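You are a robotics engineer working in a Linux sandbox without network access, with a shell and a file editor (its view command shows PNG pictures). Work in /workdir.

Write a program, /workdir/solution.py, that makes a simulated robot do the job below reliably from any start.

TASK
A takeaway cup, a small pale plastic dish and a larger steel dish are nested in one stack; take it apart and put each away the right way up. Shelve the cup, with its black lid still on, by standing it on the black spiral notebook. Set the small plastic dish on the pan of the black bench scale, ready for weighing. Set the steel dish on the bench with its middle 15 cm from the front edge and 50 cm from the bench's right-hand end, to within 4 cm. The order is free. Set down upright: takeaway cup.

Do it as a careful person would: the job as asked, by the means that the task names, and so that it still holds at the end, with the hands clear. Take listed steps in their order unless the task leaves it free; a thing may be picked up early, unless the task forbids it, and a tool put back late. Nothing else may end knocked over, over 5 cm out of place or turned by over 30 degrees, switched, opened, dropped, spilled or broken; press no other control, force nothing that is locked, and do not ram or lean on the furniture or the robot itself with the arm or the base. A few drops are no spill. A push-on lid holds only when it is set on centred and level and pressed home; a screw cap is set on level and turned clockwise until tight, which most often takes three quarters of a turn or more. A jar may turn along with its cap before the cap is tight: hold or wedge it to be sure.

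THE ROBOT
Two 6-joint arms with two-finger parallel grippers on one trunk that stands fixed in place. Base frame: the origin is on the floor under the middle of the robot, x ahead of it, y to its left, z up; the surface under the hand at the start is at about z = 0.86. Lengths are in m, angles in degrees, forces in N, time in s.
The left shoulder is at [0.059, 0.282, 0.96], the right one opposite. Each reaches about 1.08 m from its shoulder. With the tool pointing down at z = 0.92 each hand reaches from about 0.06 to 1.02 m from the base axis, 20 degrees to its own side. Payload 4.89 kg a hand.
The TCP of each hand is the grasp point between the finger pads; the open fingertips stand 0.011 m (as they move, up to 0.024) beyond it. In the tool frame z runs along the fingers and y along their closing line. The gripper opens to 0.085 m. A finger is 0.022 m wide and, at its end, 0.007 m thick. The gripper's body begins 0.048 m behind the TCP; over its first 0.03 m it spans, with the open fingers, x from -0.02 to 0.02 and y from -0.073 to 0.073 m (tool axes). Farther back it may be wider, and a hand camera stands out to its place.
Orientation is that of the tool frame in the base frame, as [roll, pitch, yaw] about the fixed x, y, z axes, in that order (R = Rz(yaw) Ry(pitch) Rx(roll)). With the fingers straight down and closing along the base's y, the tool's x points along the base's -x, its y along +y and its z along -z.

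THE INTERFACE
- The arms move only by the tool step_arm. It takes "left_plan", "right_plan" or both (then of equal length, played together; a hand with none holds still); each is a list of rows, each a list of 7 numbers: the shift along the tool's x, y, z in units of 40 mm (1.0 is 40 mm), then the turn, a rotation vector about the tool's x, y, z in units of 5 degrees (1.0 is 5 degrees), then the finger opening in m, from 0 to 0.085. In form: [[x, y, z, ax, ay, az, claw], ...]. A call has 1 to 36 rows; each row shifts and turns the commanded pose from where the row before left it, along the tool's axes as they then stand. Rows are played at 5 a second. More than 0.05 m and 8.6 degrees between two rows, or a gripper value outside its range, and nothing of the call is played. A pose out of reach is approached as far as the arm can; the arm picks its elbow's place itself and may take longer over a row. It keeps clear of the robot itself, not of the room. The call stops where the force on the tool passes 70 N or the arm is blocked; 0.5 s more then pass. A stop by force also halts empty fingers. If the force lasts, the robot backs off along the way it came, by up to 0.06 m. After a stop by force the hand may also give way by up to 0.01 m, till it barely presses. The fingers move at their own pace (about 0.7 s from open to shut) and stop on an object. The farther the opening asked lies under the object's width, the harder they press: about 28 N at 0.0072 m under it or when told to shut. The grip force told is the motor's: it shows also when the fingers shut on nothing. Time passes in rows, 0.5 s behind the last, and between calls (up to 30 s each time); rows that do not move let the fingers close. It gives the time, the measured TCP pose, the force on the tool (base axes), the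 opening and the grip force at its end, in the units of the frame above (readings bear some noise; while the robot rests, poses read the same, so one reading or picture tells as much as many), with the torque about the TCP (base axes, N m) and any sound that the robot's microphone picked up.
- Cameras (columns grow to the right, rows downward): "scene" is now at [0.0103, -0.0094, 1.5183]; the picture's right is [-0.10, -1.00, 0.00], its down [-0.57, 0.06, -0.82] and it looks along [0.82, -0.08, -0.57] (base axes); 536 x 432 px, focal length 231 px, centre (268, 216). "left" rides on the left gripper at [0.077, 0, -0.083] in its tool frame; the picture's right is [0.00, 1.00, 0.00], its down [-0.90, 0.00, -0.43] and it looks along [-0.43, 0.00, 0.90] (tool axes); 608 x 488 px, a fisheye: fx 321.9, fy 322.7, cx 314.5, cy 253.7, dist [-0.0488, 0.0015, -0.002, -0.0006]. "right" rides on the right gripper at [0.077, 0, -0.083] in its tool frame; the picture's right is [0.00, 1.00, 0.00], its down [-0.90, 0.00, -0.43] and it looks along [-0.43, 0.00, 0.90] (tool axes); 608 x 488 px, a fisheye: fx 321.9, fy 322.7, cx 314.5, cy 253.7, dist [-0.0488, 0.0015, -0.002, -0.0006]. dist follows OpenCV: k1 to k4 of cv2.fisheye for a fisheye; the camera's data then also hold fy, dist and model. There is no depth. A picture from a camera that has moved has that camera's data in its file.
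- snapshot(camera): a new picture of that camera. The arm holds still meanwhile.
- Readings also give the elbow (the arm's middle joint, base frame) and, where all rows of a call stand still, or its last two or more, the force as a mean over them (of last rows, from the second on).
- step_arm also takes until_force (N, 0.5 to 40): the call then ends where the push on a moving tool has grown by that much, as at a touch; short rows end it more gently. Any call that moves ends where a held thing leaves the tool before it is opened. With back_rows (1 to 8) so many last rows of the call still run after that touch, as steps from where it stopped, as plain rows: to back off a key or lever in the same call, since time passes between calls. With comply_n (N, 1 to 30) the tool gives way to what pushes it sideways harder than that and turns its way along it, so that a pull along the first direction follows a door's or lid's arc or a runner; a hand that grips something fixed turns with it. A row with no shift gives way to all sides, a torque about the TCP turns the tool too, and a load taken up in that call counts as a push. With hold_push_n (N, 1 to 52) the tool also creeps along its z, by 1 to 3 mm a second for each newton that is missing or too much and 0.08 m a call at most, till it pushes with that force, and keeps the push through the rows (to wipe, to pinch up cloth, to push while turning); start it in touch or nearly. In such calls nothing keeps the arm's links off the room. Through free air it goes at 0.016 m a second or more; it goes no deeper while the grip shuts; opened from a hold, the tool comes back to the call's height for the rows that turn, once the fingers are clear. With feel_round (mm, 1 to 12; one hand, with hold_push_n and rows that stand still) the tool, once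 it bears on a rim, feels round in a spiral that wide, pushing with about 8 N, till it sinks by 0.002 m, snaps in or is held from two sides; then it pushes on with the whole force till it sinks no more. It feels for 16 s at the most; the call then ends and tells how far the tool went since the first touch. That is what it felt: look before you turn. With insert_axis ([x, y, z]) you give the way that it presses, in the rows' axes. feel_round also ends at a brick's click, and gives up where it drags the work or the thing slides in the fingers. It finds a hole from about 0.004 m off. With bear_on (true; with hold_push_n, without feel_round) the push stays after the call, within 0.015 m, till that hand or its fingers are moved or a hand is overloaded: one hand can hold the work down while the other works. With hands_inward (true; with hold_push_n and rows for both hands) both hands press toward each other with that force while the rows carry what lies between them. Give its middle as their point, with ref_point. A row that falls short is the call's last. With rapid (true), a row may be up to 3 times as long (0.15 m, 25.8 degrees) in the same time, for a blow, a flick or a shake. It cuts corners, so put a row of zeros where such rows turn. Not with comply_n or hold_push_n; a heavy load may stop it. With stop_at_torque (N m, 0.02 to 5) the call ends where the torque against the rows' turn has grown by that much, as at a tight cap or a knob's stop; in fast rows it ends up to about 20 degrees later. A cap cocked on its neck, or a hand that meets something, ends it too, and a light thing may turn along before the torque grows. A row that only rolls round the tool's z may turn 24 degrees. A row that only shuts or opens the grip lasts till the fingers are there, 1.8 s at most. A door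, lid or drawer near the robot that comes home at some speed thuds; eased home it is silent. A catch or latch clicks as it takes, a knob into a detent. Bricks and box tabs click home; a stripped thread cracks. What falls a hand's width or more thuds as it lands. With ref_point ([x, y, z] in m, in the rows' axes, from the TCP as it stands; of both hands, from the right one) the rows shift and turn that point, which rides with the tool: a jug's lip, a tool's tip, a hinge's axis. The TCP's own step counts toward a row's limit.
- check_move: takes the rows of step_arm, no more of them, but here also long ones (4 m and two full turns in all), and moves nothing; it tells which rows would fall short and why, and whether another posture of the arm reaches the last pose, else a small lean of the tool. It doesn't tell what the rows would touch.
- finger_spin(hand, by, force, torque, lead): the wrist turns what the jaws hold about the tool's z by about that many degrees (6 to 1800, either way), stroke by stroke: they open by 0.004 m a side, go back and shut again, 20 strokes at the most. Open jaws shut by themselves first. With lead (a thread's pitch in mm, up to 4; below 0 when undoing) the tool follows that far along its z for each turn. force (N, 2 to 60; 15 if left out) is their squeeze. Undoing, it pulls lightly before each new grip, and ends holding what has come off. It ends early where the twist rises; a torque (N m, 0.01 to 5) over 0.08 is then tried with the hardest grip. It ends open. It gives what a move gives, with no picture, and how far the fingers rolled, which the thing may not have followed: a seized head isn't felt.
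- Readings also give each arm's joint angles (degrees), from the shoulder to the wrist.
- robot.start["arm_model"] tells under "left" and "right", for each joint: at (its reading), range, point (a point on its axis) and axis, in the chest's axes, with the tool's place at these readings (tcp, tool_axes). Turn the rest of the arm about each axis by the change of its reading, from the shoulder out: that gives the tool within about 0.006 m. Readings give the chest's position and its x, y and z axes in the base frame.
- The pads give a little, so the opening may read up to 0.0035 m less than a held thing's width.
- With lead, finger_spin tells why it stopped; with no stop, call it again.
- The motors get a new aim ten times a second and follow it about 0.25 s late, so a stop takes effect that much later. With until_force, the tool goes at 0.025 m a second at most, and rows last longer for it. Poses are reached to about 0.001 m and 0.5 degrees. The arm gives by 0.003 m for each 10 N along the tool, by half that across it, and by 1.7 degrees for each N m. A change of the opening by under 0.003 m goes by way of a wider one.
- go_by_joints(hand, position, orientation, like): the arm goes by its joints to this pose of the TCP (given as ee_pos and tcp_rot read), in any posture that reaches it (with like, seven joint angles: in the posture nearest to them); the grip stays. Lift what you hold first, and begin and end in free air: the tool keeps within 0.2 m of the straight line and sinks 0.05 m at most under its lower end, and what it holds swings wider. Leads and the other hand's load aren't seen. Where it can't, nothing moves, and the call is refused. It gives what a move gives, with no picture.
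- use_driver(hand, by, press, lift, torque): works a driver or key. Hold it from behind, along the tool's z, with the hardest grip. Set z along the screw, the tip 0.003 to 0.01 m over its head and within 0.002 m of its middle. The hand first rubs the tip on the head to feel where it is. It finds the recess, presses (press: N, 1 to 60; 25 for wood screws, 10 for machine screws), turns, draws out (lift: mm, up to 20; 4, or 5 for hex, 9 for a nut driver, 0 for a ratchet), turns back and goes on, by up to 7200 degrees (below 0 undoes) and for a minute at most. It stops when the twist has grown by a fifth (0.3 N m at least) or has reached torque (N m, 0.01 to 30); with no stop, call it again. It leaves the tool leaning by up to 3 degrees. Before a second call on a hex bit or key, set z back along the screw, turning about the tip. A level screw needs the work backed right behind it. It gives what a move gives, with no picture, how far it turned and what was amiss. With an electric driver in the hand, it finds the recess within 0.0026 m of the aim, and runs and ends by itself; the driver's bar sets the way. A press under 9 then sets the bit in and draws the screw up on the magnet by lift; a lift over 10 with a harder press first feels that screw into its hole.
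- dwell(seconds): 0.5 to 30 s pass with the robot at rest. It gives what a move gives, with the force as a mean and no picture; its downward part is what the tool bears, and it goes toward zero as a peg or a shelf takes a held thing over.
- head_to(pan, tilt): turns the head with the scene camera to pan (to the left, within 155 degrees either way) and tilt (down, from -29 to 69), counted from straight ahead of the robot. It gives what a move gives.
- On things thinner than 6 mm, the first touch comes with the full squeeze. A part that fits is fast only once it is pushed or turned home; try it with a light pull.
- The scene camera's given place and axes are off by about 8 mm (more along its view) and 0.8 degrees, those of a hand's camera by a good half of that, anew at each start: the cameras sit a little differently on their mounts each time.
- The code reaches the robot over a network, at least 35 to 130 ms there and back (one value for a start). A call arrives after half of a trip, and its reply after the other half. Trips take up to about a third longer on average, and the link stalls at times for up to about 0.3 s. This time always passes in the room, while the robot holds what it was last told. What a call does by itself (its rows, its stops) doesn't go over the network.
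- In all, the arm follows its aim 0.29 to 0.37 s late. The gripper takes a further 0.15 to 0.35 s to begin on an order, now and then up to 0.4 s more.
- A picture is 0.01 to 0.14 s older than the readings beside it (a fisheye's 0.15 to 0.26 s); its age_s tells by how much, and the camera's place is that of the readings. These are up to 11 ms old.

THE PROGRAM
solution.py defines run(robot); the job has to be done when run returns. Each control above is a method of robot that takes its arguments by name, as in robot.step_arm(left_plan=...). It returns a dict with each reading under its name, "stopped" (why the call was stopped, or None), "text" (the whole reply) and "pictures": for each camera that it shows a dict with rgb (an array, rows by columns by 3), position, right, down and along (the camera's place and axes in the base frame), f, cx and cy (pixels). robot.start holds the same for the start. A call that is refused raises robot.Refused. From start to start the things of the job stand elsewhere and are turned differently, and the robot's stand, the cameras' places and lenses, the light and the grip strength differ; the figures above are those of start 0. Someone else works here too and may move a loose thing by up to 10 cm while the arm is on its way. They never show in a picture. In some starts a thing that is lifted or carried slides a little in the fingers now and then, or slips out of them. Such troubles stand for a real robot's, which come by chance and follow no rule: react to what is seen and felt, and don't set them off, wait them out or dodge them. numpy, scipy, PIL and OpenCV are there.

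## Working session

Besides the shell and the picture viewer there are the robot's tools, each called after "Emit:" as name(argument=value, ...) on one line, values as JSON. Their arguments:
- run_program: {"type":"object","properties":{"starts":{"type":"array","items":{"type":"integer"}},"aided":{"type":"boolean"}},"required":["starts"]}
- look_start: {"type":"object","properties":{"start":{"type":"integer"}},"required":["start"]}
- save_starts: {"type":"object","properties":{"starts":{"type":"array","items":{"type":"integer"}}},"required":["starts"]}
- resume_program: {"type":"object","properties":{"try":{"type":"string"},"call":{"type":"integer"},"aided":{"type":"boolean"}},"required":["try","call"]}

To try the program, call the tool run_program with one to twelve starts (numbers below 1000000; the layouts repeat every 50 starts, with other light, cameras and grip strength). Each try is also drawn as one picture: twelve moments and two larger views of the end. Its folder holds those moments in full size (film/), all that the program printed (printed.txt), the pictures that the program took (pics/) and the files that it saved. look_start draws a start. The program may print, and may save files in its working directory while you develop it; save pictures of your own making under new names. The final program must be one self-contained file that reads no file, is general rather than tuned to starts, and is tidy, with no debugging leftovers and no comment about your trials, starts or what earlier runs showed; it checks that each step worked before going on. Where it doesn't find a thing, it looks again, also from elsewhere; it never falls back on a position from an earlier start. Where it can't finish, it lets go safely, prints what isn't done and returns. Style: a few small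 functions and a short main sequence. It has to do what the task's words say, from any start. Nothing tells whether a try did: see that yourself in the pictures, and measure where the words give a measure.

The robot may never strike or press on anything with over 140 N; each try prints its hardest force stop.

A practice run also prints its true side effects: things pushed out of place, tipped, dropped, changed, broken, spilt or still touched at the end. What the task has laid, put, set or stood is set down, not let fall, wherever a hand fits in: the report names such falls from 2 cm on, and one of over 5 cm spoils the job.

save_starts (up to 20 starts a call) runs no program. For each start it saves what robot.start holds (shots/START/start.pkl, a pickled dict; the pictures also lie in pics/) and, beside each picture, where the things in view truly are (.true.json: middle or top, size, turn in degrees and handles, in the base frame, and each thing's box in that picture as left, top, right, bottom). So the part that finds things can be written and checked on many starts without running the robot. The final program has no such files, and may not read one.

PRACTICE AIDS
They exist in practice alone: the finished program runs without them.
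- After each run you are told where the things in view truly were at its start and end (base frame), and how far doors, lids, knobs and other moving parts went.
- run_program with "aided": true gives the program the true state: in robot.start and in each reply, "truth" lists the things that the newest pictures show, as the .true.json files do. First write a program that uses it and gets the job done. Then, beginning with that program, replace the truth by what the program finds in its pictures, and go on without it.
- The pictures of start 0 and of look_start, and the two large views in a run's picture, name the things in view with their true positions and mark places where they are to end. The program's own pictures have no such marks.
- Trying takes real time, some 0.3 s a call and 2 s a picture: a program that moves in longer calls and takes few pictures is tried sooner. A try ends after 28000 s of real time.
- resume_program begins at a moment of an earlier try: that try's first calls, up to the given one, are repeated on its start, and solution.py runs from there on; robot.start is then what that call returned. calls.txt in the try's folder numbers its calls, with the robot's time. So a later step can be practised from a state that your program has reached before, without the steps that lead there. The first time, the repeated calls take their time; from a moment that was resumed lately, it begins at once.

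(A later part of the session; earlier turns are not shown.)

Emit:
run_program(starts=[1,2,3,5,6,22], aided=true)

```text
start 1: the program ran to its end; ended at 126 s after 81 calls; force stops 0; side effects: none; picture: runs/005_start1/film.png
truly, at the start (base frame, m): takeaway cup middle [0.4, -0.17, 0.915], turned -90.0 degrees; notebook middle [0.81, -0.36, 1.392], turned -28.0 degrees; mint dish middle [0.4, -0.17, 0.885], turned -90.0 degrees; scale pan top [0.755, 0.09, 0.889], turned -90.0 degrees; steel parts dish middle [0.4, -0.17, 0.881], turned -90.0 degrees; lab bench top top [0.4, 0.3, 0.86], turned -90.0 degrees; lid middle [0.402, -0.17, 0.955], turned -90.0 degrees; tester spring contact middle [0.555, 0.295, 0.894], slid to -0.0 (shut 0.0, open 0.005); cell test button middle [0.58, 0.258, 0.891], slid to -0.0 (shut 0.0, open 0.002); cell tester middle [0.58, 0.28, 0.88], turned -90.0 degrees; sponge middle [0.56, -0.22, 0.876]; 220 ohm resistor strip middle [0.83, 0.199, 1.399], turned -90.0 degrees; bottom left small parts cabinet drawer middle [0.835, 0.296, 1.415], slid to 0.0 (shut 0.0, open 0.125); rechargeable aa cell middle [0.565, 0.185, 0.867], turned -18.0 degrees; bottom second small parts cabinet drawer middle [0.835, 0.199, 1.415], slid to 0.0 (shut 0.0, open 0.125); 680 ohm resistor strip middle [0.55, 0.38, 0.861], turned -73.0 degrees
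truly, at the end (base frame, m): takeaway cup middle [0.811, -0.359, 1.436], turned 174.0 degrees; notebook middle [0.81, -0.36, 1.392], turned -28.0 degrees; mint dish middle [0.754, 0.091, 0.9], turned -91.0 degrees; scale pan top [0.755, 0.09, 0.889], turned -90.0 degrees; steel parts dish middle [0.4, 0.03, 0.881], turned -89.0 degrees; lab bench top top [0.4, 0.3, 0.86], turned -90.0 degrees; cross screwdriver middle [0.55, -0.05, 0.875], turned -85.0 degrees; rechargeable aa cell middle [0.545, 0.095, 0.867], turned 40.0 degrees; rechargeable aa cell middle [0.55, 0.15, 0.867], turned 8.0 degrees; rechargeable aa cell middle [0.6, 0.11, 0.867], turned -65.0 degrees; marker pen middle [0.615, -0.05, 0.869], turned -76.0 degrees; rechargeable aa cell middle [0.565, 0.185, 0.867], turned -18.0 degrees; scale tare button middle [0.677, 0.06, 0.888], slid to -0.0 (shut 0.0, open 0.002); scale power button middle [0.677, 0.12, 0.888], slid to -0.0 (shut 0.0, open 0.002); cell test button middle [0.58, 0.258, 0.891], slid to -0.0 (shut 0.0, open 0.002); sponge middle [0.56, -0.22, 0.876]
truly, parts that move: tester spring contact slides from 0 (shut) to 5 (open) mm: -0 at the start, -0 to -0 on the way, -0 at the end; cell test button slides from 0 (shut) to 2 (open) mm: -0 at the start, -0 to -0 on the way, -0 at the end; bottom left small parts cabinet drawer slides from 0 (shut) to 125 (open) mm: 0 at the start, 0 to 0 on the way, 0 at the end; bottom second small parts cabinet drawer slides from 0 (shut) to 125 (open) mm: 0 at the start, 0 to 0 on the way, 0 at the end; scale power button slides from 0 (shut) to 2 (open) mm: -0 at the start, -0 to -0 on the way, -0 at the end; scale tare button slides from 0 (shut) to 2 (open) mm: -0 at the start, -0 to -0 on the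 way, -0 at the end; charger spring contact slides from 0 (shut) to 5 (open) mm: -0 at the start, -0 to -0 on the way, -0 at the end
 -0.4, -0.5] T [-0.01, 0.0, 0.02] w 0.0851 0.2 q [25.1, 3.8, 0.0, 107.7, 111.4, 89.9, 25.2] None []
move->[ 0.43 -0.17  1.  ] left t 106.5 [0.4277, -0.1674, 0.9976] [180.0, -0.1, -179.9] F [0.1, -0.8, 0.2] T [0.0, 0.0, 0.02] w 0.0851 0.1 q [46.8, 28.1, 0.0, 76.0, 104.0, 89.9, 46.8] None []
SNAP s0
move->[ 0.4    -0.0838  0.9426] left t 108.2 [0.4018, -0.0836, 0.9437] [-160.1, 0.3, -179.9] F [0.1, 0.0, -0.1] T [-0.02, 0.02, -0.01] w 0.0251 0.0 q [36.8, 14.2, 0.0, 110.3, 137.0, 74.4, 38.5] None []
SNAP s1
move->[ 0.4    -0.0975  0.905 ] left t 110.8 [0.4008, -0.0966, 0.9044] [-160.2, 0.4, -179.9] F [1.3, -0.4, 0.9] T [-0.02, -0.03, 0.0] w 0.0251 0.0 q [37.9, 18.9, 0.0, 111.2, 142.9, 74.7, 39.7] None []
grip left t 112.7 [0.4005, -0.097, 0.9036] [-160.1, 0.4, 179.9] F [-1.5, -0.6, 0.0] T [-0.01, -0.08, -0.13] w 0.0049 33.5 q [38.0, 18.9, 0.0, 111.3, 143.0, 74.7, 39.5] None []
      * steel parts dish [0.401, -0.17, 0.881] -89.0 0 [0.86, 0.902]
move->[ 0.4005 -0.097   0.9216] left t 114.4 [0.4023, -0.0957, 0.9201] [-160.2, 0.0, -179.9] F [-0.2, 0.5, -3.5] T [0.22, 0.02, 0.03] w 0.0049 33.0 q [37.7, 17.4, 0.0, 110.1, 140.0, 74.5, 39.5] None []
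      * steel parts dish [0.403, -0.168, 0.897] -89.0 1 [0.875, 0.92]
SNAP s3
move->[0.4    0.1025 0.923 ] left t 117.0 [0.3995, 0.1036, 0.9216] [-160.1, 0.1, -179.9] F [0.0, 0.3, -2.8] T [0.23, 0.01, -0.01] w 0.0049 33.7 q [15.6, -2.1, 0.0, 130.9, 134.5, 70.9, 16.7] None []
      * steel parts dish [0.4, 0.031, 0.899] -89.0 1 [0.877, 0.921]
SNAP s4
move->[0.4    0.1025 0.895 ] left t 120.4 [0.3999, 0.1035, 0.9032] [-159.9, 0.4, -179.9] F [0.1, 0.0, -2.8] T [0.09, -0.01, -0.02] w 0.0049 33.4 q [15.6, 0.0, 0.0, 132.5, 138.5, 70.8, 16.6] stopped in row 13 (left hand): the force on the tool changed by as much as was asked; the commanded pose now lies on the row's line, as far along as the tool got []
      * steel parts dish [0.4, 0.03, 0.881] -89.0 0 [0.86, 0.902]
grip left t 122.5 [0.3998, 0.1036, 0.9032] [-159.9, 0.4, -179.9] F [-0.3, -0.7, -0.3] T [-0.01, -0.05, -0.02] w 0.0249 0.1 q [15.6, 0.0, 0.0, 132.5, 138.5, 70.8, 16.6] None []
move->[0.3998 0.1173 0.9408] left t 124.6 [0.4006, 0.1181, 0.9416] [-159.9, 0.4, -179.9] F [0.8, -0.9, 0.1] T [0.01, -0.01, 0.01] w 0.0249 0.1 q [13.5, -5.6, 0.0, 130.3, 130.0, 70.6, 14.4] None []
move->[0.43 0.03 1.  ] left t 126.3 [0.4308, 0.03, 1.0012] [179.8, -0.2, 179.9] F [0.9, -1.2, -0.5] T [-0.04, 0.02, -0.05] w 0.0852 0.1 q [32.0, 7.5, 0.0, 103.1, 110.2, 90.1, 31.9] None []
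SNAP s5

start 2: the program ran to its end; ended at 122 s after 81 calls; force stops 0; side effects: none; picture: runs/005_start2/film.png
truly, at the start (base frame, m): takeaway cup middle [0.4, -0.12, 0.915], turned -90.0 degrees; notebook middle [0.778, -0.143, 1.392], turned 84.0 degrees; mint dish middle [0.4, -0.12, 0.885], turned -90.0 degrees; scale pan top [0.755, 0.14, 0.889], turned -90.0 degrees; steel parts dish middle [0.4, -0.12, 0.881], turned -90.0 degrees; lab bench top top [0.4, 0.35, 0.86], turned -90.0 degrees; lid middle [0.402, -0.12, 0.955], turned -90.0 degrees; tester spring contact middle [0.555, 0.345, 0.894], slid to -0.0 (shut 0.0, open 0.005); cell test button middle [0.58, 0.308, 0.891], slid to -0.0 (shut 0.0, open 0.002); 100 ohm resistor strip middle [0.82, 0.345, 1.399], turned -95.0 degrees; 220 ohm resistor strip middle [0.83, 0.249, 1.399], turned -90.0 degrees; cell tester middle [0.58, 0.33, 0.88], turned -90.0 degrees; rechargeable aa cell middle [0.565, 0.235, 0.867], turned -18.0 degrees; rechargeable aa cell middle [0.55, 0.2, 0.867], turned 8.0 degrees; bottom second small parts cabinet drawer middle [0.835, 0.249, 1.415], slid to 0.0 (shut 0.0, open 0.125); sponge middle [0.56, -0.17, 0.876]
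truly, at the end (base frame, m): takeaway cup middle [0.78, -0.143, 1.436], turned -169.0 degrees; notebook middle [0.778, -0.143, 1.392], turned 84.0 degrees; mint dish middle [0.753, 0.141, 0.9], turned -88.0 degrees; scale pan top [0.755, 0.14, 0.889], turned -90.0 degrees; steel parts dish middle [0.402, 0.079, 0.881], turned -90.0 degrees; lab bench top top [0.4, 0.35, 0.86], turned -90.0 degrees; cross screwdriver middle [0.55, 0.0, 0.875], turned -85.0 degrees; rechargeable aa cell middle [0.545, 0.145, 0.867], turned 40.0 degrees; rechargeable aa cell middle [0.55, 0.2, 0.867], turned 8.0 degrees; rechargeable aa cell middle [0.6, 0.16, 0.867], turned -65.0 degrees; marker pen middle [0.615, 0.0, 0.869], turned -76.0 degrees; rechargeable aa cell middle [0.565, 0.235, 0.867], turned -18.0 degrees; scale tare button middle [0.677, 0.11, 0.888], slid to -0.0 (shut 0.0, open 0.002); scale power button middle [0.677, 0.17, 0.888], slid to -0.0 (shut 0.0, open 0.002); cell test button middle [0.58, 0.308, 0.891], slid to -0.0 (shut 0.0, open 0.002); sponge middle [0.56, -0.17, 0.876]
truly, parts that move: tester spring contact slides from 0 (shut) to 5 (open) mm: -0 at the start, -0 to -0 on the way, -0 at the end; cell test button slides from 0 (shut) to 2 (open) mm: -0 at the start, -0 to -0 on the way, -0 at the end; bottom second small parts cabinet drawer slides from 0 (shut) to 125 (open) mm: 0 at the start, 0 to 0 on the way, 0 at the end; scale power button slides from 0 (shut) to 2 (open) mm: -0 at the start, -0 to -0 on the way, -0 at the end; scale tare button slides from 0 (shut) to 2 (open) mm: -0 at the start, -0 to -0 on the way, -0 at the end; charger spring contact slides from 0 (shut) to 5 (open) mm: -0 at the start, -0 to -0 on the way, -0 at the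 end; third right small parts cabinet drawer slides from 0 (shut) to 125 (open) mm: 0 at the start, 0 to 0 on the way, 0 at the end; bottom right small parts cabinet drawer slides from 0 (shut) to 125 (open) mm: 0 at the start, 0 to 0 on the way, 0 at the end
1.5, 111.1, 90.2, 19.9] None []
move->[ 0.43  -0.119  1.   ] left t 102.9 [0.4307, -0.1199, 1.0012] [179.8, -0.1, -179.8] F [-0.6, 0.1, 0.5] T [0.04, 0.03, -0.02] w 0.0855 0.0 q [43.8, 22.8, 0.0, 83.2, 105.9, 90.1, 44.0] None []
SNAP s0
move->[ 0.4    -0.0328  0.9426] left t 104.6 [0.4008, -0.0325, 0.9429] [-159.9, 0.1, -179.8] F [-0.1, 0.7, -1.0] T [-0.03, 0.0, -0.02] w 0.0254 0.1 q [31.9, 9.1, 0.0, 116.5, 136.7, 73.1, 33.7] None []
SNAP s1
move->[ 0.4    -0.0465  0.905 ] left t 107.2 [0.4005, -0.0473, 0.9051] [-160.0, 0.1, -179.9] F [-0.5, -0.4, 0.0] T [0.01, 0.01, 0.01] w 0.0254 0.1 q [33.4, 14.1, 0.0, 117.4, 143.0, 73.5, 35.2] None []
grip left t 109.1 [0.4003, -0.0471, 0.9047] [-160.1, 0.1, -179.9] F [0.4, 0.4, 0.1] T [0.09, 0.01, -0.05] w 0.0051 32.2 q [33.4, 14.1, 0.0, 117.4, 142.9, 73.6, 35.1] None []
      * steel parts dish [0.4, -0.12, 0.881] -90.0 0 [0.86, 0.902]
move->[ 0.4003 -0.0471  0.9227] left t 110.8 [0.401, -0.0472, 0.9227] [-160.3, 0.1, -179.9] F [-0.9, 0.6, -3.2] T [0.24, 0.03, 0.0] w 0.0051 32.5 q [33.5, 12.5, 0.0, 116.0, 139.8, 73.8, 35.2] None []
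      * steel parts dish [0.401, -0.121, 0.899] -90.0 1 [0.877, 0.92]
SNAP s3
move->[0.4    0.1525 0.923 ] left t 113.3 [0.4015, 0.1518, 0.9232] [-160.2, 0.0, -179.9] F [-0.7, 0.0, -3.4] T [0.21, 0.02, 0.03] w 0.0051 32.6 q [8.5, -6.4, 0.0, 133.5, 130.2, 70.4, 9.0] None []
      * steel parts dish [0.402, 0.079, 0.899] -90.0 1 [0.877, 0.921]
SNAP s4
      * steel parts dish [0.402, 0.078, 0.899] -90.0 1 [0.877, 0.921]
move->[0.4    0.1525 0.895 ] left t 116.4 [0.4017, 0.1523, 0.9048] [-160.0, 0.1, -179.9] F [-0.4, 0.0, -1.7] T [0.13, -0.02, -0.03] w 0.0051 32.4 q [8.2, -4.3, 0.0, 135.2, 134.1, 70.2, 8.8] stopped in row 13 (left hand): the force on the tool changed by as much as was asked; the commanded pose now lies on the row's line, as far along as the tool got []
      * steel parts dish [0.402, 0.079, 0.881] -90.0 0 [0.86, 0.902]
grip left t 118.5 [0.4015, 0.1513, 0.9048] [-160.0, 0.1, -179.9] F [-0.3, 0.2, 0.2] T [0.01, -0.03, 0.03] w 0.0248 0.1 q [8.4, -4.2, 0.0, 135.2, 134.1, 70.3, 9.0] None []
move->[0.4015 0.165  0.9424] left t 120.4 [0.4007, 0.1646, 0.9417] [-160.0, 0.1, -179.9] F [-0.6, 1.6, -0.4] T [-0.04, 0.01, -0.01] w 0.0248 0.1 q [6.3, -9.6, 0.0, 132.7, 125.5, 70.2, 6.8] None []
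move->[0.43 0.08 1.  ] left t 122.1 [0.4266, 0.0773, 0.9996] [179.9, 0.1, -180.0] F [0.6, -0.1, -0.2] T [-0.01, 0.01, 0.02] w 0.0851 0.1 q [27.6, 2.5, 0.0, 108.9, 111.5, 90.1, 27.6] None []
SNAP s5

start 3: the program ran to its end; ended at 130 s after 81 calls; force stops 0; side effects: none; picture: runs/005_start3/film.png
truly, at the start (base frame, m): takeaway cup middle [0.45, -0.17, 0.915], turned -90.0 degrees; notebook middle [0.856, -0.275, 1.392], turned 53.0 degrees; mint dish middle [0.45, -0.17, 0.885], turned -90.0 degrees; scale pan top [0.805, 0.09, 0.889], turned -90.0 degrees; steel parts dish middle [0.45, -0.17, 0.881], turned -90.0 degrees; lab bench top top [0.45, 0.3, 0.86], turned -90.0 degrees; lid middle [0.452, -0.17, 0.955], turned -90.0 degrees; tester spring contact middle [0.605, 0.295, 0.894], slid to -0.0 (shut 0.0, open 0.005); cell test button middle [0.63, 0.258, 0.891], slid to -0.0 (shut 0.0, open 0.002); sponge middle [0.61, -0.22, 0.876]; cell tester middle [0.63, 0.28, 0.88], turned -90.0 degrees; rechargeable aa cell middle [0.615, 0.185, 0.867], turned -18.0 degrees; 680 ohm resistor strip middle [0.6, 0.38, 0.861], turned -73.0 degrees; rechargeable aa cell middle [0.6, 0.15, 0.867], turned 8.0 degrees; insulating tape middle [0.68, 0.39, 0.869], turned -90.0 degrees; bottom left small parts cabinet drawer middle [0.885, 0.296, 1.415], slid to 0.0 (shut 0.0, open 0.125)
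truly, at the end (base frame, m): takeaway cup middle [0.86, -0.275, 1.436], turned 179.0 degrees; notebook middle [0.856, -0.275, 1.392], turned 53.0 degrees; mint dish middle [0.804, 0.091, 0.9], turned -89.0 degrees; scale pan top [0.805, 0.09, 0.889], turned -90.0 degrees; steel parts dish middle [0.45, 0.029, 0.881], turned -90.0 degrees; lab bench top top [0.45, 0.3, 0.86], turned -90.0 degrees; cross screwdriver middle [0.6, -0.05, 0.875], turned -85.0 degrees; rechargeable aa cell middle [0.595, 0.095, 0.867], turned 40.0 degrees; rechargeable aa cell middle [0.6, 0.15, 0.867], turned 8.0 degrees; rechargeable aa cell middle [0.65, 0.11, 0.867], turned -65.0 degrees; marker pen middle [0.665, -0.05, 0.869], turned -76.0 degrees; rechargeable aa cell middle [0.615, 0.185, 0.867], turned -18.0 degrees; scale tare button middle [0.727, 0.06, 0.888], slid to -0.0 (shut 0.0, open 0.002); scale power button middle [0.727, 0.12, 0.888], slid to -0.0 (shut 0.0, open 0.002); cell test button middle [0.63, 0.258, 0.891], slid to -0.0 (shut 0.0, open 0.002); sponge middle [0.61, -0.22, 0.876]
truly, parts that move: tester spring contact slides from 0 (shut) to 5 (open) mm: -0 at the start, -0 to -0 on the way, -0 at the end; cell test button slides from 0 (shut) to 2 (open) mm: -0 at the start, -0 to -0 on the way, -0 at the end; bottom left small parts cabinet drawer slides from 0 (shut) to 125 (open) mm: 0 at the start, 0 to 0 on the way, 0 at the end; scale power button slides from 0 (shut) to 2 (open) mm: -0 at the start, -0 to -0 on the way, -0 at the end; scale tare button slides from 0 (shut) to 2 (open) mm: -0 at the start, -0 to -0 on the way, -0 at the end; charger spring contact slides from 0 (shut) to 5 (open) mm: -0 at the start, -0 to -0 on the way, -0 at the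 end; third right small parts cabinet drawer slides from 0 (shut) to 125 (open) mm: 0 at the start, 0 to 0 on the way, 0 at the end; bottom right small parts cabinet drawer slides from 0 (shut) to 125 (open) mm: 0 at the start, 0 to 0 on the way, 0 at the end
 8.7, 0.0, 101.6, 110.5, 90.1, 22.5] None []
move->[ 0.48  -0.169  1.   ] left t 109.5 [0.4808, -0.1674, 1.0018] [-180.0, 0.2, -180.0] F [-0.2, -0.1, 0.0] T [0.02, 0.04, 0.0] w 0.0853 0.0 q [43.7, 32.0, 0.0, 69.3, 101.5, 90.1, 43.7] None []
SNAP s0
move->[ 0.45   -0.0828  0.9426] left t 111.3 [0.4485, -0.082, 0.9465] [-159.9, 0.1, 180.0] F [0.3, 0.2, -0.9] T [0.0, 0.01, 0.01] w 0.0249 0.0 q [33.6, 17.4, 0.0, 105.3, 134.2, 73.4, 35.3] None []
SNAP s1
move->[ 0.45   -0.0965  0.905 ] left t 114.0 [0.45, -0.0961, 0.9049] [-160.0, 0.1, 180.0] F [0.2, -0.4, -0.2] T [-0.02, 0.0, 0.01] w 0.0249 0.0 q [34.7, 22.2, 0.0, 105.9, 139.8, 73.7, 36.4] None []
grip left t 116.1 [0.45, -0.096, 0.9047] [-160.0, 0.1, 180.0] F [1.0, 0.4, -0.7] T [0.0, -0.05, -0.03] w 0.0052 28.4 q [34.7, 22.2, 0.0, 105.8, 139.8, 73.7, 36.4] None []
      * steel parts dish [0.45, -0.17, 0.881] -90.0 0 [0.86, 0.902]
move->[ 0.45   -0.096   0.9227] left t 117.9 [0.4495, -0.0949, 0.9227] [-160.3, 0.1, -180.0] F [0.1, 0.0, -2.5] T [0.18, -0.02, 0.0] w 0.0052 28.4 q [34.8, 20.6, 0.0, 104.8, 137.1, 74.0, 36.4] None []
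      * steel parts dish [0.45, -0.168, 0.898] -90.0 1 [0.876, 0.92]
SNAP s3
      * steel parts dish [0.45, -0.169, 0.898] -90.0 1 [0.876, 0.92]
move->[0.45   0.1025 0.923 ] left t 120.5 [0.4514, 0.1015, 0.9245] [-160.1, 0.1, -180.0] F [-1.2, 0.0, -2.9] T [0.23, -0.05, 0.05] w 0.0052 28.2 q [14.0, 3.7, 0.0, 124.2, 133.1, 70.8, 14.9] None []
      * steel parts dish [0.452, 0.028, 0.9] -90.0 1 [0.878, 0.922]
SNAP s4
move->[0.45   0.1025 0.895 ] left t 123.6 [0.4496, 0.1027, 0.9049] [-159.9, 0.1, -180.0] F [-0.5, -0.1, -1.4] T [0.08, 0.0, -0.01] w 0.0052 28.5 q [13.9, 5.5, 0.0, 126.0, 136.7, 70.6, 14.8] stopped in row 12 (left hand): the force on the tool changed by as much as was asked; the commanded pose now lies on the row's line, as far along as the tool got []
      * steel parts dish [0.45, 0.029, 0.881] -90.0 0 [0.86, 0.902]
grip left t 125.6 [0.4496, 0.1027, 0.9049] [-159.9, 0.2, -180.0] F [0.9, 0.0, -0.7] T [0.03, 0.03, -0.01] w 0.0248 0.1 q [13.9, 5.5, 0.0, 126.0, 136.7, 70.6, 14.8] None []
move->[0.4496 0.1164 0.9425] left t 127.7 [0.4496, 0.115, 0.9436] [-159.9, 0.2, -180.0] F [-0.7, -0.2, 0.0] T [0.03, -0.05, -0.01] w 0.0248 0.1 q [12.3, 0.6, 0.0, 123.9, 129.1, 70.5, 13.1] None []
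move->[0.48 0.03 1.  ] left t 129.5 [0.479, 0.0292, 1.0004] [179.7, -0.1, -179.9] F [0.4, 0.4, 0.5] T [0.0, -0.01, -0.03] w 0.0853 0.0 q [29.6, 12.1, 0.0, 97.6, 109.6, 90.2, 29.6] None []
SNAP s5

start 5: the program ran to its end; ended at 126 s after 81 calls; force stops 0; side effects: none; picture: runs/005_start5/film.png
truly, at the start (base frame, m): takeaway cup middle [0.5, -0.02, 0.915], turned -90.0 degrees; notebook middle [0.854, -0.23, 1.392], turned -78.0 degrees; mint dish middle [0.5, -0.02, 0.885], turned -90.0 degrees; scale pan top [0.855, 0.24, 0.889], turned -90.0 degrees; steel parts dish middle [0.5, -0.02, 0.881], turned -90.0 degrees; lab bench top top [0.5, 0.45, 0.86], turned -90.0 degrees; lid middle [0.502, -0.02, 0.955], turned -90.0 degrees; rechargeable aa cell middle [0.645, 0.245, 0.867], turned 40.0 degrees; rechargeable aa cell middle [0.65, 0.3, 0.867], turned 8.0 degrees; rechargeable aa cell middle [0.665, 0.335, 0.867], turned -18.0 degrees; cell test button middle [0.68, 0.408, 0.891], slid to -0.0 (shut 0.0, open 0.002); tester spring contact middle [0.655, 0.445, 0.894], slid to -0.0 (shut 0.0, open 0.005); rechargeable aa cell middle [0.7, 0.26, 0.867], turned -65.0 degrees; cross screwdriver middle [0.65, 0.1, 0.875], turned -85.0 degrees; cell tester middle [0.68, 0.43, 0.88], turned -90.0 degrees; scale power button middle [0.777, 0.27, 0.888], slid to -0.0 (shut 0.0, open 0.002)
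truly, at the end (base frame, m): takeaway cup middle [0.855, -0.229, 1.436], turned -177.0 degrees; notebook middle [0.854, -0.23, 1.392], turned -78.0 degrees; mint dish middle [0.856, 0.242, 0.9], turned -91.0 degrees; scale pan top [0.855, 0.24, 0.889], turned -90.0 degrees; steel parts dish middle [0.501, 0.179, 0.881], turned -90.0 degrees; lab bench top top [0.5, 0.45, 0.86], turned -90.0 degrees; cross screwdriver middle [0.65, 0.1, 0.875], turned -85.0 degrees; rechargeable aa cell middle [0.645, 0.245, 0.867], turned 40.0 degrees; rechargeable aa cell middle [0.65, 0.3, 0.867], turned 8.0 degrees; rechargeable aa cell middle [0.7, 0.26, 0.867], turned -65.0 degrees; marker pen middle [0.715, 0.1, 0.869], turned -76.0 degrees; rechargeable aa cell middle [0.665, 0.335, 0.867], turned -18.0 degrees; scale tare button middle [0.777, 0.21, 0.888], slid to -0.0 (shut 0.0, open 0.002); scale power button middle [0.777, 0.27, 0.888], slid to -0.0 (shut 0.0, open 0.002); cell test button middle [0.68, 0.408, 0.891], slid to -0.0 (shut 0.0, open 0.002); sponge middle [0.66, -0.07, 0.876]
truly, parts that move: cell test button slides from 0 (shut) to 2 (open) mm: -0 at the start, -0 to -0 on the way, -0 at the end; tester spring contact slides from 0 (shut) to 5 (open) mm: -0 at the start, -0 to -0 on the way, -0 at the end; scale power button slides from 0 (shut) to 2 (open) mm: -0 at the start, -0 to -0 on the way, -0 at the end; scale tare button slides from 0 (shut) to 2 (open) mm: -0 at the start, -0 to -0 on the way, -0 at the end; charger spring contact slides from 0 (shut) to 5 (open) mm: -0 at the start, -0 to -0 on the way, -0 at the end
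2 0.0 q [5.5, 5.0, 0.0, 106.1, 110.9, 89.9, 5.4] None []
move->[ 0.53 -0.02  1.  ] left t 106.8 [0.5306, -0.021, 1.0016] [-179.9, -0.2, 179.9] F [-0.2, -0.1, 1.1] T [0.02, 0.03, 0.05] w 0.0852 0.0 q [31.1, 21.4, 0.0, 85.1, 106.4, 89.8, 31.0] None []
SNAP s0
move->[0.5    0.0662 0.9426] left t 108.5 [0.4994, 0.0672, 0.9423] [-160.0, 0.1, 179.9] F [1.1, 0.3, -0.4] T [0.01, -0.04, 0.02] w 0.0248 0.0 q [16.5, 9.9, 0.0, 114.1, 129.9, 70.8, 17.4] None []
SNAP s1
move->[0.5    0.0525 0.905 ] left t 111.1 [0.5004, 0.0521, 0.9038] [-160.0, 0.0, 179.9] F [0.6, 0.7, 0.4] T [0.0, 0.02, -0.03] w 0.0248 0.1 q [18.1, 14.6, 0.0, 115.3, 136.3, 71.0, 19.1] None []
grip left t 113.0 [0.5003, 0.0523, 0.9035] [-160.1, 0.1, 179.8] F [-1.4, 1.8, 0.4] T [0.05, 0.0, -0.03] w 0.0051 26.1 q [18.1, 14.6, 0.0, 115.3, 136.3, 71.1, 19.0] None []
      * steel parts dish [0.5, -0.021, 0.881] -90.0 0 [0.86, 0.902]
move->[0.5003 0.0523 0.9215] left t 114.8 [0.5014, 0.0517, 0.9206] [-160.4, 0.0, 179.9] F [-0.5, -0.3, -1.8] T [0.24, -0.02, -0.01] w 0.0051 27.1 q [18.3, 13.2, 0.0, 113.9, 133.5, 71.4, 19.2] None []
      * steel parts dish [0.501, -0.021, 0.897] -90.0 1 [0.875, 0.919]
SNAP s3
move->[0.5    0.2525 0.923 ] left t 117.3 [0.4991, 0.2497, 0.9218] [-160.1, 0.2, 179.8] F [0.1, -0.3, -3.2] T [0.23, 0.01, 0.0] w 0.0051 26.4 q [-6.1, 1.4, 0.0, 124.8, 124.2, 70.2, -6.6] None []
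      * steel parts dish [0.499, 0.177, 0.899] -90.0 1 [0.877, 0.92]
SNAP s4
move->[0.5    0.2525 0.895 ] left t 120.6 [0.5011, 0.2513, 0.9034] [-159.9, 0.2, 179.8] F [-0.5, -0.1, -2.0] T [0.08, 0.01, 0.01] w 0.0051 26.5 q [-6.4, 3.5, 0.0, 126.0, 127.3, 70.0, -7.0] stopped in row 13 (left hand): the force on the tool changed by as much as was asked; the commanded pose now lies on the row's line, as far along as the tool got []
      * steel parts dish [0.501, 0.178, 0.881] -90.0 0 [0.86, 0.902]
grip left t 122.5 [0.5011, 0.2513, 0.9035] [-159.9, 0.2, 179.8] F [0.6, -1.4, 0.0] T [0.02, 0.0, -0.01] w 0.0247 0.1 q [-6.4, 3.5, 0.0, 126.0, 127.3, 70.1, -7.0] None []
      * steel parts dish [0.501, 0.179, 0.881] -90.0 0 [0.86, 0.902]
move->[0.5011 0.265  0.9411] left t 124.7 [0.4998, 0.2643, 0.94] [-159.9, 0.2, 179.8] F [-0.4, -0.2, -0.5] T [0.0, -0.01, 0.01] w 0.0247 0.0 q [-8.1, -0.6, 0.0, 123.5, 120.1, 70.1, -8.8] None []
move->[0.53 0.18 1.  ] left t 126.3 [0.5307, 0.1792, 0.999] [179.9, 0.0, -179.9] F [-0.8, -0.2, 0.7] T [0.0, -0.03, -0.02] w 0.0853 0.1 q [12.4, 6.2, 0.0, 104.9, 111.1, 90.1, 12.6] None []
SNAP s5

start 6: the program ran to its end; ended at 121 s after 81 calls; force stops 0; side effects: none; picture: runs/005_start6/film.png
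truly, at the start (base frame, m): takeaway cup middle [0.35, -0.12, 0.915], turned -90.0 degrees; notebook middle [0.72, -0.242, 1.392], turned 111.0 degrees; mint dish middle [0.35, -0.12, 0.885], turned -90.0 degrees; scale pan top [0.705, 0.14, 0.889], turned -90.0 degrees; steel parts dish middle [0.35, -0.12, 0.881], turned -90.0 degrees; lab bench top top [0.35, 0.35, 0.86], turned -90.0 degrees; 100 ohm resistor strip middle [0.77, 0.345, 1.399], turned -95.0 degrees; 220 ohm resistor strip middle [0.78, 0.249, 1.399], turned -90.0 degrees; bottom second small parts cabinet drawer middle [0.785, 0.249, 1.415], slid to 0.0 (shut 0.0, open 0.125); bottom left small parts cabinet drawer middle [0.785, 0.346, 1.415], slid to 0.0 (shut 0.0, open 0.125); cell test button middle [0.53, 0.308, 0.891], slid to -0.0 (shut 0.0, open 0.002); tester spring contact middle [0.505, 0.345, 0.894], slid to -0.0 (shut 0.0, open 0.005); 330 ohm resistor strip middle [0.79, 0.151, 1.399], turned -85.0 degrees; flux remover bottle trigger middle [0.81, -0.249, 1.04], turned to -0.0 degrees (shut 0.0, open 20.0); bottom third small parts cabinet drawer middle [0.785, 0.152, 1.415], slid to 0.0 (shut 0.0, open 0.125); lid middle [0.352, -0.12, 0.955], turned -90.0 degrees
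truly, at the end (base frame, m): takeaway cup middle [0.721, -0.242, 1.436], turned -175.0 degrees; notebook middle [0.72, -0.242, 1.392], turned 111.0 degrees; mint dish middle [0.704, 0.141, 0.9], turned -90.0 degrees; scale pan top [0.705, 0.14, 0.889], turned -90.0 degrees; steel parts dish middle [0.351, 0.079, 0.881], turned -89.0 degrees; lab bench top top [0.35, 0.35, 0.86], turned -90.0 degrees; cross screwdriver middle [0.5, 0.0, 0.875], turned -85.0 degrees; rechargeable aa cell middle [0.495, 0.145, 0.867], turned 40.0 degrees; rechargeable aa cell middle [0.5, 0.2, 0.867], turned 8.0 degrees; rechargeable aa cell middle [0.55, 0.16, 0.867], turned -65.0 degrees; marker pen middle [0.565, 0.0, 0.869], turned -76.0 degrees; rechargeable aa cell middle [0.515, 0.235, 0.867], turned -18.0 degrees; scale tare button middle [0.627, 0.11, 0.888], slid to -0.0 (shut 0.0, open 0.002); scale power button middle [0.627, 0.17, 0.888], slid to -0.0 (shut 0.0, open 0.002); cell test button middle [0.53, 0.308, 0.891], slid to -0.0 (shut 0.0, open 0.002); sponge middle [0.51, -0.17, 0.876]
truly, parts that move: bottom second small parts cabinet drawer slides from 0 (shut) to 125 (open) mm: 0 at the start, 0 to 0 on the way, 0 at the end; bottom left small parts cabinet drawer slides from 0 (shut) to 125 (open) mm: 0 at the start, 0 to 0 on the way, 0 at the end; cell test button slides from 0 (shut) to 2 (open) mm: -0 at the start, -0 to -0 on the way, -0 at the end; tester spring contact slides from 0 (shut) to 5 (open) mm: -0 at the start, -0 to -0 on the way, -0 at the end; flux remover bottle trigger turns from 0 (shut) to 20 (open) degrees: -0 at the start, -0 to -0 on the way, -0 at the end; bottom third small parts cabinet drawer slides from 0 (shut) to 125 (open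) mm: 0 at the start, 0 to 0 on the way, 0 at the end; scale power button slides from 0 (shut) to 2 (open) mm: -0 at the start, -0 to -0 on the way, -0 at the end; scale tare button slides from 0 (shut) to 2 (open) mm: -0 at the start, -0 to -0 on the way, -0 at the end
 117.3, 111.2, 90.2, 21.9] None []
move->[ 0.38  -0.119  1.   ] left t 102.2 [0.3804, -0.1198, 0.9998] [179.8, 0.1, 179.9] F [0.2, -1.2, -0.1] T [0.02, 0.02, 0.01] w 0.0852 0.1 q [47.1, 19.2, 0.0, 88.5, 107.7, 90.2, 47.0] None []
SNAP s0
move->[ 0.35   -0.0328  0.9426] left t 103.9 [0.3519, -0.0332, 0.9404] [-160.0, -0.1, -180.0] F [-0.1, 0.1, -0.2] T [0.0, 0.0, -0.01] w 0.0248 0.0 q [35.2, 5.6, 0.0, 121.4, 138.7, 73.7, 36.9] None []
SNAP s1
move->[ 0.35   -0.0465  0.905 ] left t 106.4 [0.3508, -0.0469, 0.9048] [-160.0, -0.1, -180.0] F [-0.2, 0.0, 0.4] T [-0.01, 0.01, 0.0] w 0.0248 0.0 q [36.7, 10.6, 0.0, 122.3, 145.0, 74.1, 38.4] None []
grip left t 108.5 [0.3505, -0.0469, 0.9047] [-160.1, 0.0, 179.8] F [-1.3, 0.6, -0.3] T [0.05, -0.02, -0.09] w 0.0051 33.8 q [36.7, 10.6, 0.0, 122.3, 145.0, 74.1, 38.2] None []
      * steel parts dish [0.35, -0.12, 0.881] -89.0 0 [0.86, 0.902]
move->[ 0.3505 -0.0469  0.9227] left t 110.2 [0.3513, -0.0468, 0.9221] [-160.3, 0.2, 180.0] F [-0.3, 1.2, -2.7] T [0.18, -0.01, 0.05] w 0.0051 34.5 q [36.8, 8.7, 0.0, 121.1, 142.2, 74.4, 38.5] None []
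      * steel parts dish [0.352, -0.12, 0.898] -89.0 0 [0.877, 0.92]
SNAP s3
      * steel parts dish [0.352, -0.12, 0.899] -89.0 0 [0.877, 0.92]
move->[0.35   0.1525 0.923 ] left t 112.7 [0.3502, 0.1516, 0.9219] [-160.1, 0.1, 180.0] F [-0.1, -0.1, -2.9] T [0.21, -0.01, 0.01] w 0.0051 34.1 q [9.8, -13.6, 0.0, 139.5, 129.5, 70.5, 10.4] None []
      * steel parts dish [0.351, 0.078, 0.898] -89.0 0 [0.877, 0.92]
SNAP s4
move->[0.35   0.1525 0.895 ] left t 115.8 [0.3507, 0.1527, 0.9044] [-160.0, 0.1, 180.0] F [-0.2, 0.9, -2.4] T [0.18, 0.02, 0.01] w 0.0051 33.8 q [9.5, -11.5, 0.0, 141.3, 133.4, 70.3, 10.1] stopped in row 12 (left hand): the force on the tool changed by as much as was asked; the commanded pose now lies on the row's line, as far along as the tool got []
      * steel parts dish [0.351, 0.079, 0.881] -89.0 0 [0.86, 0.902]
grip left t 117.6 [0.3507, 0.1527, 0.9045] [-160.0, 0.1, 180.0] F [-0.7, 0.2, 0.0] T [0.01, 0.0, 0.0] w 0.0244 0.0 q [9.5, -11.5, 0.0, 141.2, 133.4, 70.3, 10.1] None []
move->[0.3507 0.1664 0.9421] left t 119.6 [0.3506, 0.1657, 0.942] [-160.0, 0.1, 180.0] F [-0.3, 1.3, 0.3] T [-0.03, -0.01, -0.04] w 0.0244 0.0 q [7.2, -17.4, 0.0, 138.3, 123.6, 70.2, 7.6] None []
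move->[0.38 0.08 1.  ] left t 121.3 [0.3793, 0.0795, 0.9993] [180.0, -0.1, 180.0] F [-0.7, -0.5, 0.1] T [0.0, -0.02, 0.01] w 0.0848 0.0 q [30.1, -2.4, 0.0, 113.8, 111.3, 89.9, 30.2] None []
SNAP s5

start 22: the program ran to its end; ended at 129 s after 81 calls; force stops 0; side effects: none; picture: runs/005_start22/film.png
truly, at the start (base frame, m): takeaway cup middle [0.45, -0.12, 0.915], turned -90.0 degrees; notebook middle [0.888, -0.195, 1.392], turned 143.0 degrees; mint dish middle [0.45, -0.12, 0.885], turned -90.0 degrees; scale pan top [0.805, 0.14, 0.889], turned -90.0 degrees; steel parts dish middle [0.45, -0.12, 0.881], turned -90.0 degrees; lab bench top top [0.45, 0.35, 0.86], turned -90.0 degrees; lid middle [0.452, -0.12, 0.955], turned -90.0 degrees; tester spring contact middle [0.605, 0.345, 0.894], slid to -0.0 (shut 0.0, open 0.005); cell test button middle [0.63, 0.308, 0.891], slid to -0.0 (shut 0.0, open 0.002); cell tester middle [0.63, 0.33, 0.88], turned -90.0 degrees; rechargeable aa cell middle [0.615, 0.235, 0.867], turned -18.0 degrees; rechargeable aa cell middle [0.6, 0.2, 0.867], turned 8.0 degrees; sponge middle [0.61, -0.17, 0.876]; rechargeable aa cell middle [0.595, 0.145, 0.867], turned 40.0 degrees; rechargeable aa cell middle [0.65, 0.16, 0.867], turned -65.0 degrees; 680 ohm resistor strip middle [0.6, 0.43, 0.861], turned -73.0 degrees
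truly, at the end (base frame, m): takeaway cup middle [0.89, -0.195, 1.436], turned -175.0 degrees; notebook middle [0.888, -0.195, 1.392], turned 144.0 degrees; mint dish middle [0.805, 0.14, 0.9], turned -92.0 degrees; scale pan top [0.805, 0.14, 0.889], turned -90.0 degrees; steel parts dish middle [0.45, 0.078, 0.881], turned -90.0 degrees; lab bench top top [0.45, 0.35, 0.86], turned -90.0 degrees; cross screwdriver middle [0.6, 0.0, 0.875], turned -85.0 degrees; rechargeable aa cell middle [0.595, 0.145, 0.867], turned 40.0 degrees; rechargeable aa cell middle [0.6, 0.2, 0.867], turned 8.0 degrees; rechargeable aa cell middle [0.65, 0.16, 0.867], turned -65.0 degrees; marker pen middle [0.665, 0.0, 0.869], turned -76.0 degrees; rechargeable aa cell middle [0.615, 0.235, 0.867], turned -18.0 degrees; scale tare button middle [0.727, 0.11, 0.888], slid to -0.0 (shut 0.0, open 0.002); scale power button middle [0.727, 0.17, 0.888], slid to -0.0 (shut 0.0, open 0.002); cell test button middle [0.63, 0.308, 0.891], slid to -0.0 (shut 0.0, open 0.002); sponge middle [0.61, -0.17, 0.876]
truly, parts that move: tester spring contact slides from 0 (shut) to 5 (open) mm: -0 at the start, -0 to -0 on the way, -0 at the end; cell test button slides from 0 (shut) to 2 (open) mm: -0 at the start, -0 to -0 on the way, -0 at the end; scale power button slides from 0 (shut) to 2 (open) mm: -0 at the start, -0 to -0 on the way, -0 at the end; scale tare button slides from 0 (shut) to 2 (open) mm: -0 at the start, -0 to -0 on the way, -0 at the end; charger spring contact slides from 0 (shut) to 5 (open) mm: -0 at the start, -0 to -0 on the way, -0 at the end; third right small parts cabinet drawer slides from 0 (shut) to 125 (open) mm: 0 at the start, 0 to 0 on the way, 0 at the end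; bottom right small parts cabinet drawer slides from 0 (shut) to 125 (open) mm: 0 at the start, 0 to 0 on the way, 0 at the end; second right small parts cabinet drawer slides from 0 (shut) to 125 (open) mm: 0 at the start, 0 to 0 on the way, 0 at the end
, 0.0, 106.4, 111.5, 89.8, 17.5] None []
move->[ 0.48  -0.118  1.   ] left t 108.7 [0.4806, -0.1182, 0.999] [-179.9, -0.1, -179.9] F [0.0, 0.6, -0.5] T [0.01, 0.02, 0.0] w 0.0851 0.2 q [40.6, 26.6, 0.0, 78.1, 104.7, 89.8, 40.7] None []
SNAP s0
move->[ 0.45   -0.0318  0.9426] left t 110.5 [0.4488, -0.0325, 0.9427] [-160.1, 0.2, -179.9] F [-0.1, 0.6, 0.7] T [-0.05, 0.03, 0.0] w 0.0255 0.0 q [29.2, 13.2, 0.0, 111.1, 134.6, 72.8, 30.8] None []
SNAP s1
move->[ 0.45   -0.0455  0.905 ] left t 113.2 [0.4499, -0.0455, 0.9051] [-160.1, 0.2, -179.9] F [-0.6, 0.2, -0.5] T [-0.01, 0.01, -0.01] w 0.0255 0.0 q [30.4, 17.7, 0.0, 111.9, 140.2, 73.1, 32.0] None []
grip left t 115.4 [0.4499, -0.0453, 0.9048] [-160.2, 0.2, -179.9] F [0.7, 1.6, 0.1] T [0.0, -0.01, 0.0] w 0.0052 25.3 q [30.4, 17.7, 0.0, 112.0, 140.3, 73.1, 32.0] None []
      * steel parts dish [0.45, -0.119, 0.881] -90.0 0 [0.86, 0.902]
move->[ 0.4499 -0.0453  0.9228] left t 117.2 [0.449, -0.0451, 0.9227] [-159.9, 0.0, -179.9] F [0.7, -0.8, -3.4] T [0.23, 0.01, 0.02] w 0.0052 25.2 q [30.2, 16.0, 0.0, 111.1, 137.6, 72.8, 31.9] None []
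      * steel parts dish [0.449, -0.119, 0.898] -90.0 0 [0.877, 0.92]
SNAP s3
move->[0.45   0.1525 0.923 ] left t 119.9 [0.4504, 0.1513, 0.9231] [-159.9, 0.0, -179.9] F [0.4, 0.3, -3.3] T [0.22, -0.02, 0.01] w 0.0052 25.6 q [7.3, 0.0, 0.0, 127.5, 130.3, 70.1, 7.9] None []
      * steel parts dish [0.45, 0.078, 0.899] -90.0 0 [0.877, 0.921]
SNAP s4
      * steel parts dish [0.451, 0.078, 0.899] -90.0 0 [0.877, 0.921]
move->[0.45   0.1525 0.895 ] left t 123.1 [0.4498, 0.152, 0.9049] [-159.8, 0.1, -179.9] F [0.1, 0.1, -2.1] T [0.13, -0.03, 0.02] w 0.0052 25.3 q [7.2, 1.9, 0.0, 129.2, 133.8, 70.0, 7.8] stopped in row 13 (left hand): the force on the tool changed by as much as was asked; the commanded pose now lies on the row's line, as far along as the tool got []
      * steel parts dish [0.45, 0.078, 0.881] -90.0 0 [0.86, 0.902]
grip left t 125.1 [0.4498, 0.152, 0.9049] [-159.8, 0.1, -179.9] F [-0.8, -0.4, 0.3] T [-0.02, -0.02, 0.01] w 0.0247 0.2 q [7.2, 1.9, 0.0, 129.2, 133.8, 70.0, 7.8] None []
move->[0.4498 0.1657 0.9425] left t 127.2 [0.4499, 0.1651, 0.9422] [-159.8, 0.1, -179.9] F [-0.3, -0.1, -0.8] T [-0.01, 0.01, 0.0] w 0.0247 0.0 q [5.4, -2.9, 0.0, 126.8, 126.0, 69.9, 5.8] None []
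move->[0.48 0.08 1.  ] left t 129.0 [0.4794, 0.0783, 0.9997] [179.9, 0.2, -179.9] F [-0.5, -0.1, 0.3] T [-0.02, 0.04, 0.0] w 0.0851 0.2 q [24.9, 7.8, 0.0, 103.1, 111.0, 90.1, 24.9] None []
SNAP s5
```

```bash
cd /workdir; for s in 1 2 3 5 6 22; do echo == $s; sed -n '/SNAP side2/,/SNAP nb4/p' runs/005_start$s/printed.txt | grep -v SNAP | sed -e 's/ q \[.*//' -e 's/.* t [0-9.]* //' -e 's/\] \[.* w / w /' | paste -sd' ' | sed -e 's/  */ /g' -e 's/takeaway cup//g' -e 's/\] \[/]\n[/g' | sed -n '1p;3p;4p;8p'; grep stopped runs/005_start$s/printed.txt | grep -v 'changed by as much' | cut -c1-300; done
```

```text
== 1
[0.3995, -0.1693, 0.9214 w 0.0649 34.6 *  [0.399, -0.168, 0.915] -91.0 0 [0.878, 0.952]
[0.4013, -0.1674, 1.0218 w 0.0649 34.9 *  [0.4, -0.166, 1.015] -91.0 0 [0.978, 1.052]
[0.5728, -0.4232, 1.5002 w 0.0649 34.9 *  [0.575, -0.423, 1.493] 173.0 0 [1.456, 1.53]
[0.8098, -0.3596, 1.4425 w 0.0649 34.6 *  [0.811, -0.359, 1.436] 173.0 0 [1.399, 1.473]
== 2
[0.3999, -0.1196, 0.9193 w 0.0638 33.2 *  [0.399, -0.118, 0.915] -90.0 0 [0.878, 0.952]
[0.3999, -0.1211, 1.0149 w 0.0638 34.3 *  [0.399, -0.12, 1.011] -90.0 0 [0.974, 1.047]
[0.5699, -0.2677, 1.4971 w 0.0638 33.4 *  [0.571, -0.267, 1.493] -169.0 0 [1.456, 1.53]
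[0.7788, -0.1444, 1.4401 w 0.0638 33.6 *  [0.78, -0.143, 1.436] -169.0 0 [1.399, 1.473]
== 3
[0.4498, -0.1702, 0.9185 w 0.0642 29.5 *  [0.449, -0.169, 0.915] -90.0 0 [0.878, 0.952]
[0.4486, -0.1713, 1.0174 w 0.0642 29.7 *  [0.448, -0.17, 1.014] -90.0 0 [0.977, 1.051]
[0.6168, -0.3633, 1.5002 w 0.062 27.5 *  [0.62, -0.362, 1.501] 178.0 1 [1.463, 1.539] *  [0.62, -0.362, 1.501] 179.0 1 [1.463, 1.539]
[0.8559, -0.276, 1.434 w 0.0614 26.2 *  [0.86, -0.275, 1.436] 179.0 2 [1.398, 1.474]
== 5
[0.5015, -0.0206, 0.9195 w 0.0639 27.3 *  [0.501, -0.019, 0.915] -91.0 0 [0.878, 0.952]
[0.5012, -0.0202, 1.0199 w 0.0639 27.1 *  [0.5, -0.019, 1.015] -91.0 0 [0.978, 1.052]
[0.6695, -0.3084, 1.4966 w 0.0639 27.5 *  [0.671, -0.308, 1.492] -177.0 1 [1.455, 1.529]
[0.8536, -0.2302, 1.4409 w 0.0639 27.2 *  [0.855, -0.229, 1.436] -177.0 0 [1.399, 1.473]
== 6
[0.35, -0.1212, 0.9197 w 0.0645 35.7 *  [0.349, -0.12, 0.915] -90.0 0 [0.878, 0.952]
[0.3497, -0.1216, 1.0183 w 0.0645 35.9 *  [0.349, -0.12, 1.013] -90.0 0 [0.977, 1.05]
[0.5194, -0.3361, 1.4996 w 0.0645 35.9 *  [0.521, -0.335, 1.495] -175.0 0 [1.458, 1.531] *  [0.521, -0.335, 1.494] -175.0 0 [1.458, 1.531]
[0.7194, -0.2423, 1.4408 w 0.0645 35.9 *  [0.721, -0.242, 1.436] -175.0 0 [1.399, 1.473]
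== 22
[0.45, -0.1198, 0.9197 w 0.0642 26.7 *  [0.449, -0.119, 0.915] -90.0 0 [0.878, 0.952]
[0.4504, -0.1213, 1.0178 w 0.0642 27.1 *  [0.45, -0.12, 1.013] -90.0 0 [0.976, 1.05]
[0.6183, -0.3219, 1.4971 w 0.0642 26.9 *  [0.619, -0.321, 1.492] -175.0 1 [1.455, 1.53]
[0.889, -0.1956, 1.4407 w 0.0642 26.8 *  [0.89, -0.195, 1.436] -175.0 0 [1.399, 1.473] * notebook [0.888, -0.195, 1.392] 144.0 0 [1.386, 1.399]
```

```bash
cd /workdir; (echo "import builtins
def print(*a):
    with open('log.txt','a') as f: builtins.print(*a,file=f)"; cat explib.py aided_main.py) > solution.py; df -h /workdir | tail -1; du -sh runs
```

```text
/dev/vda        252G  1.8G   80G   3% /
329M	runs
```

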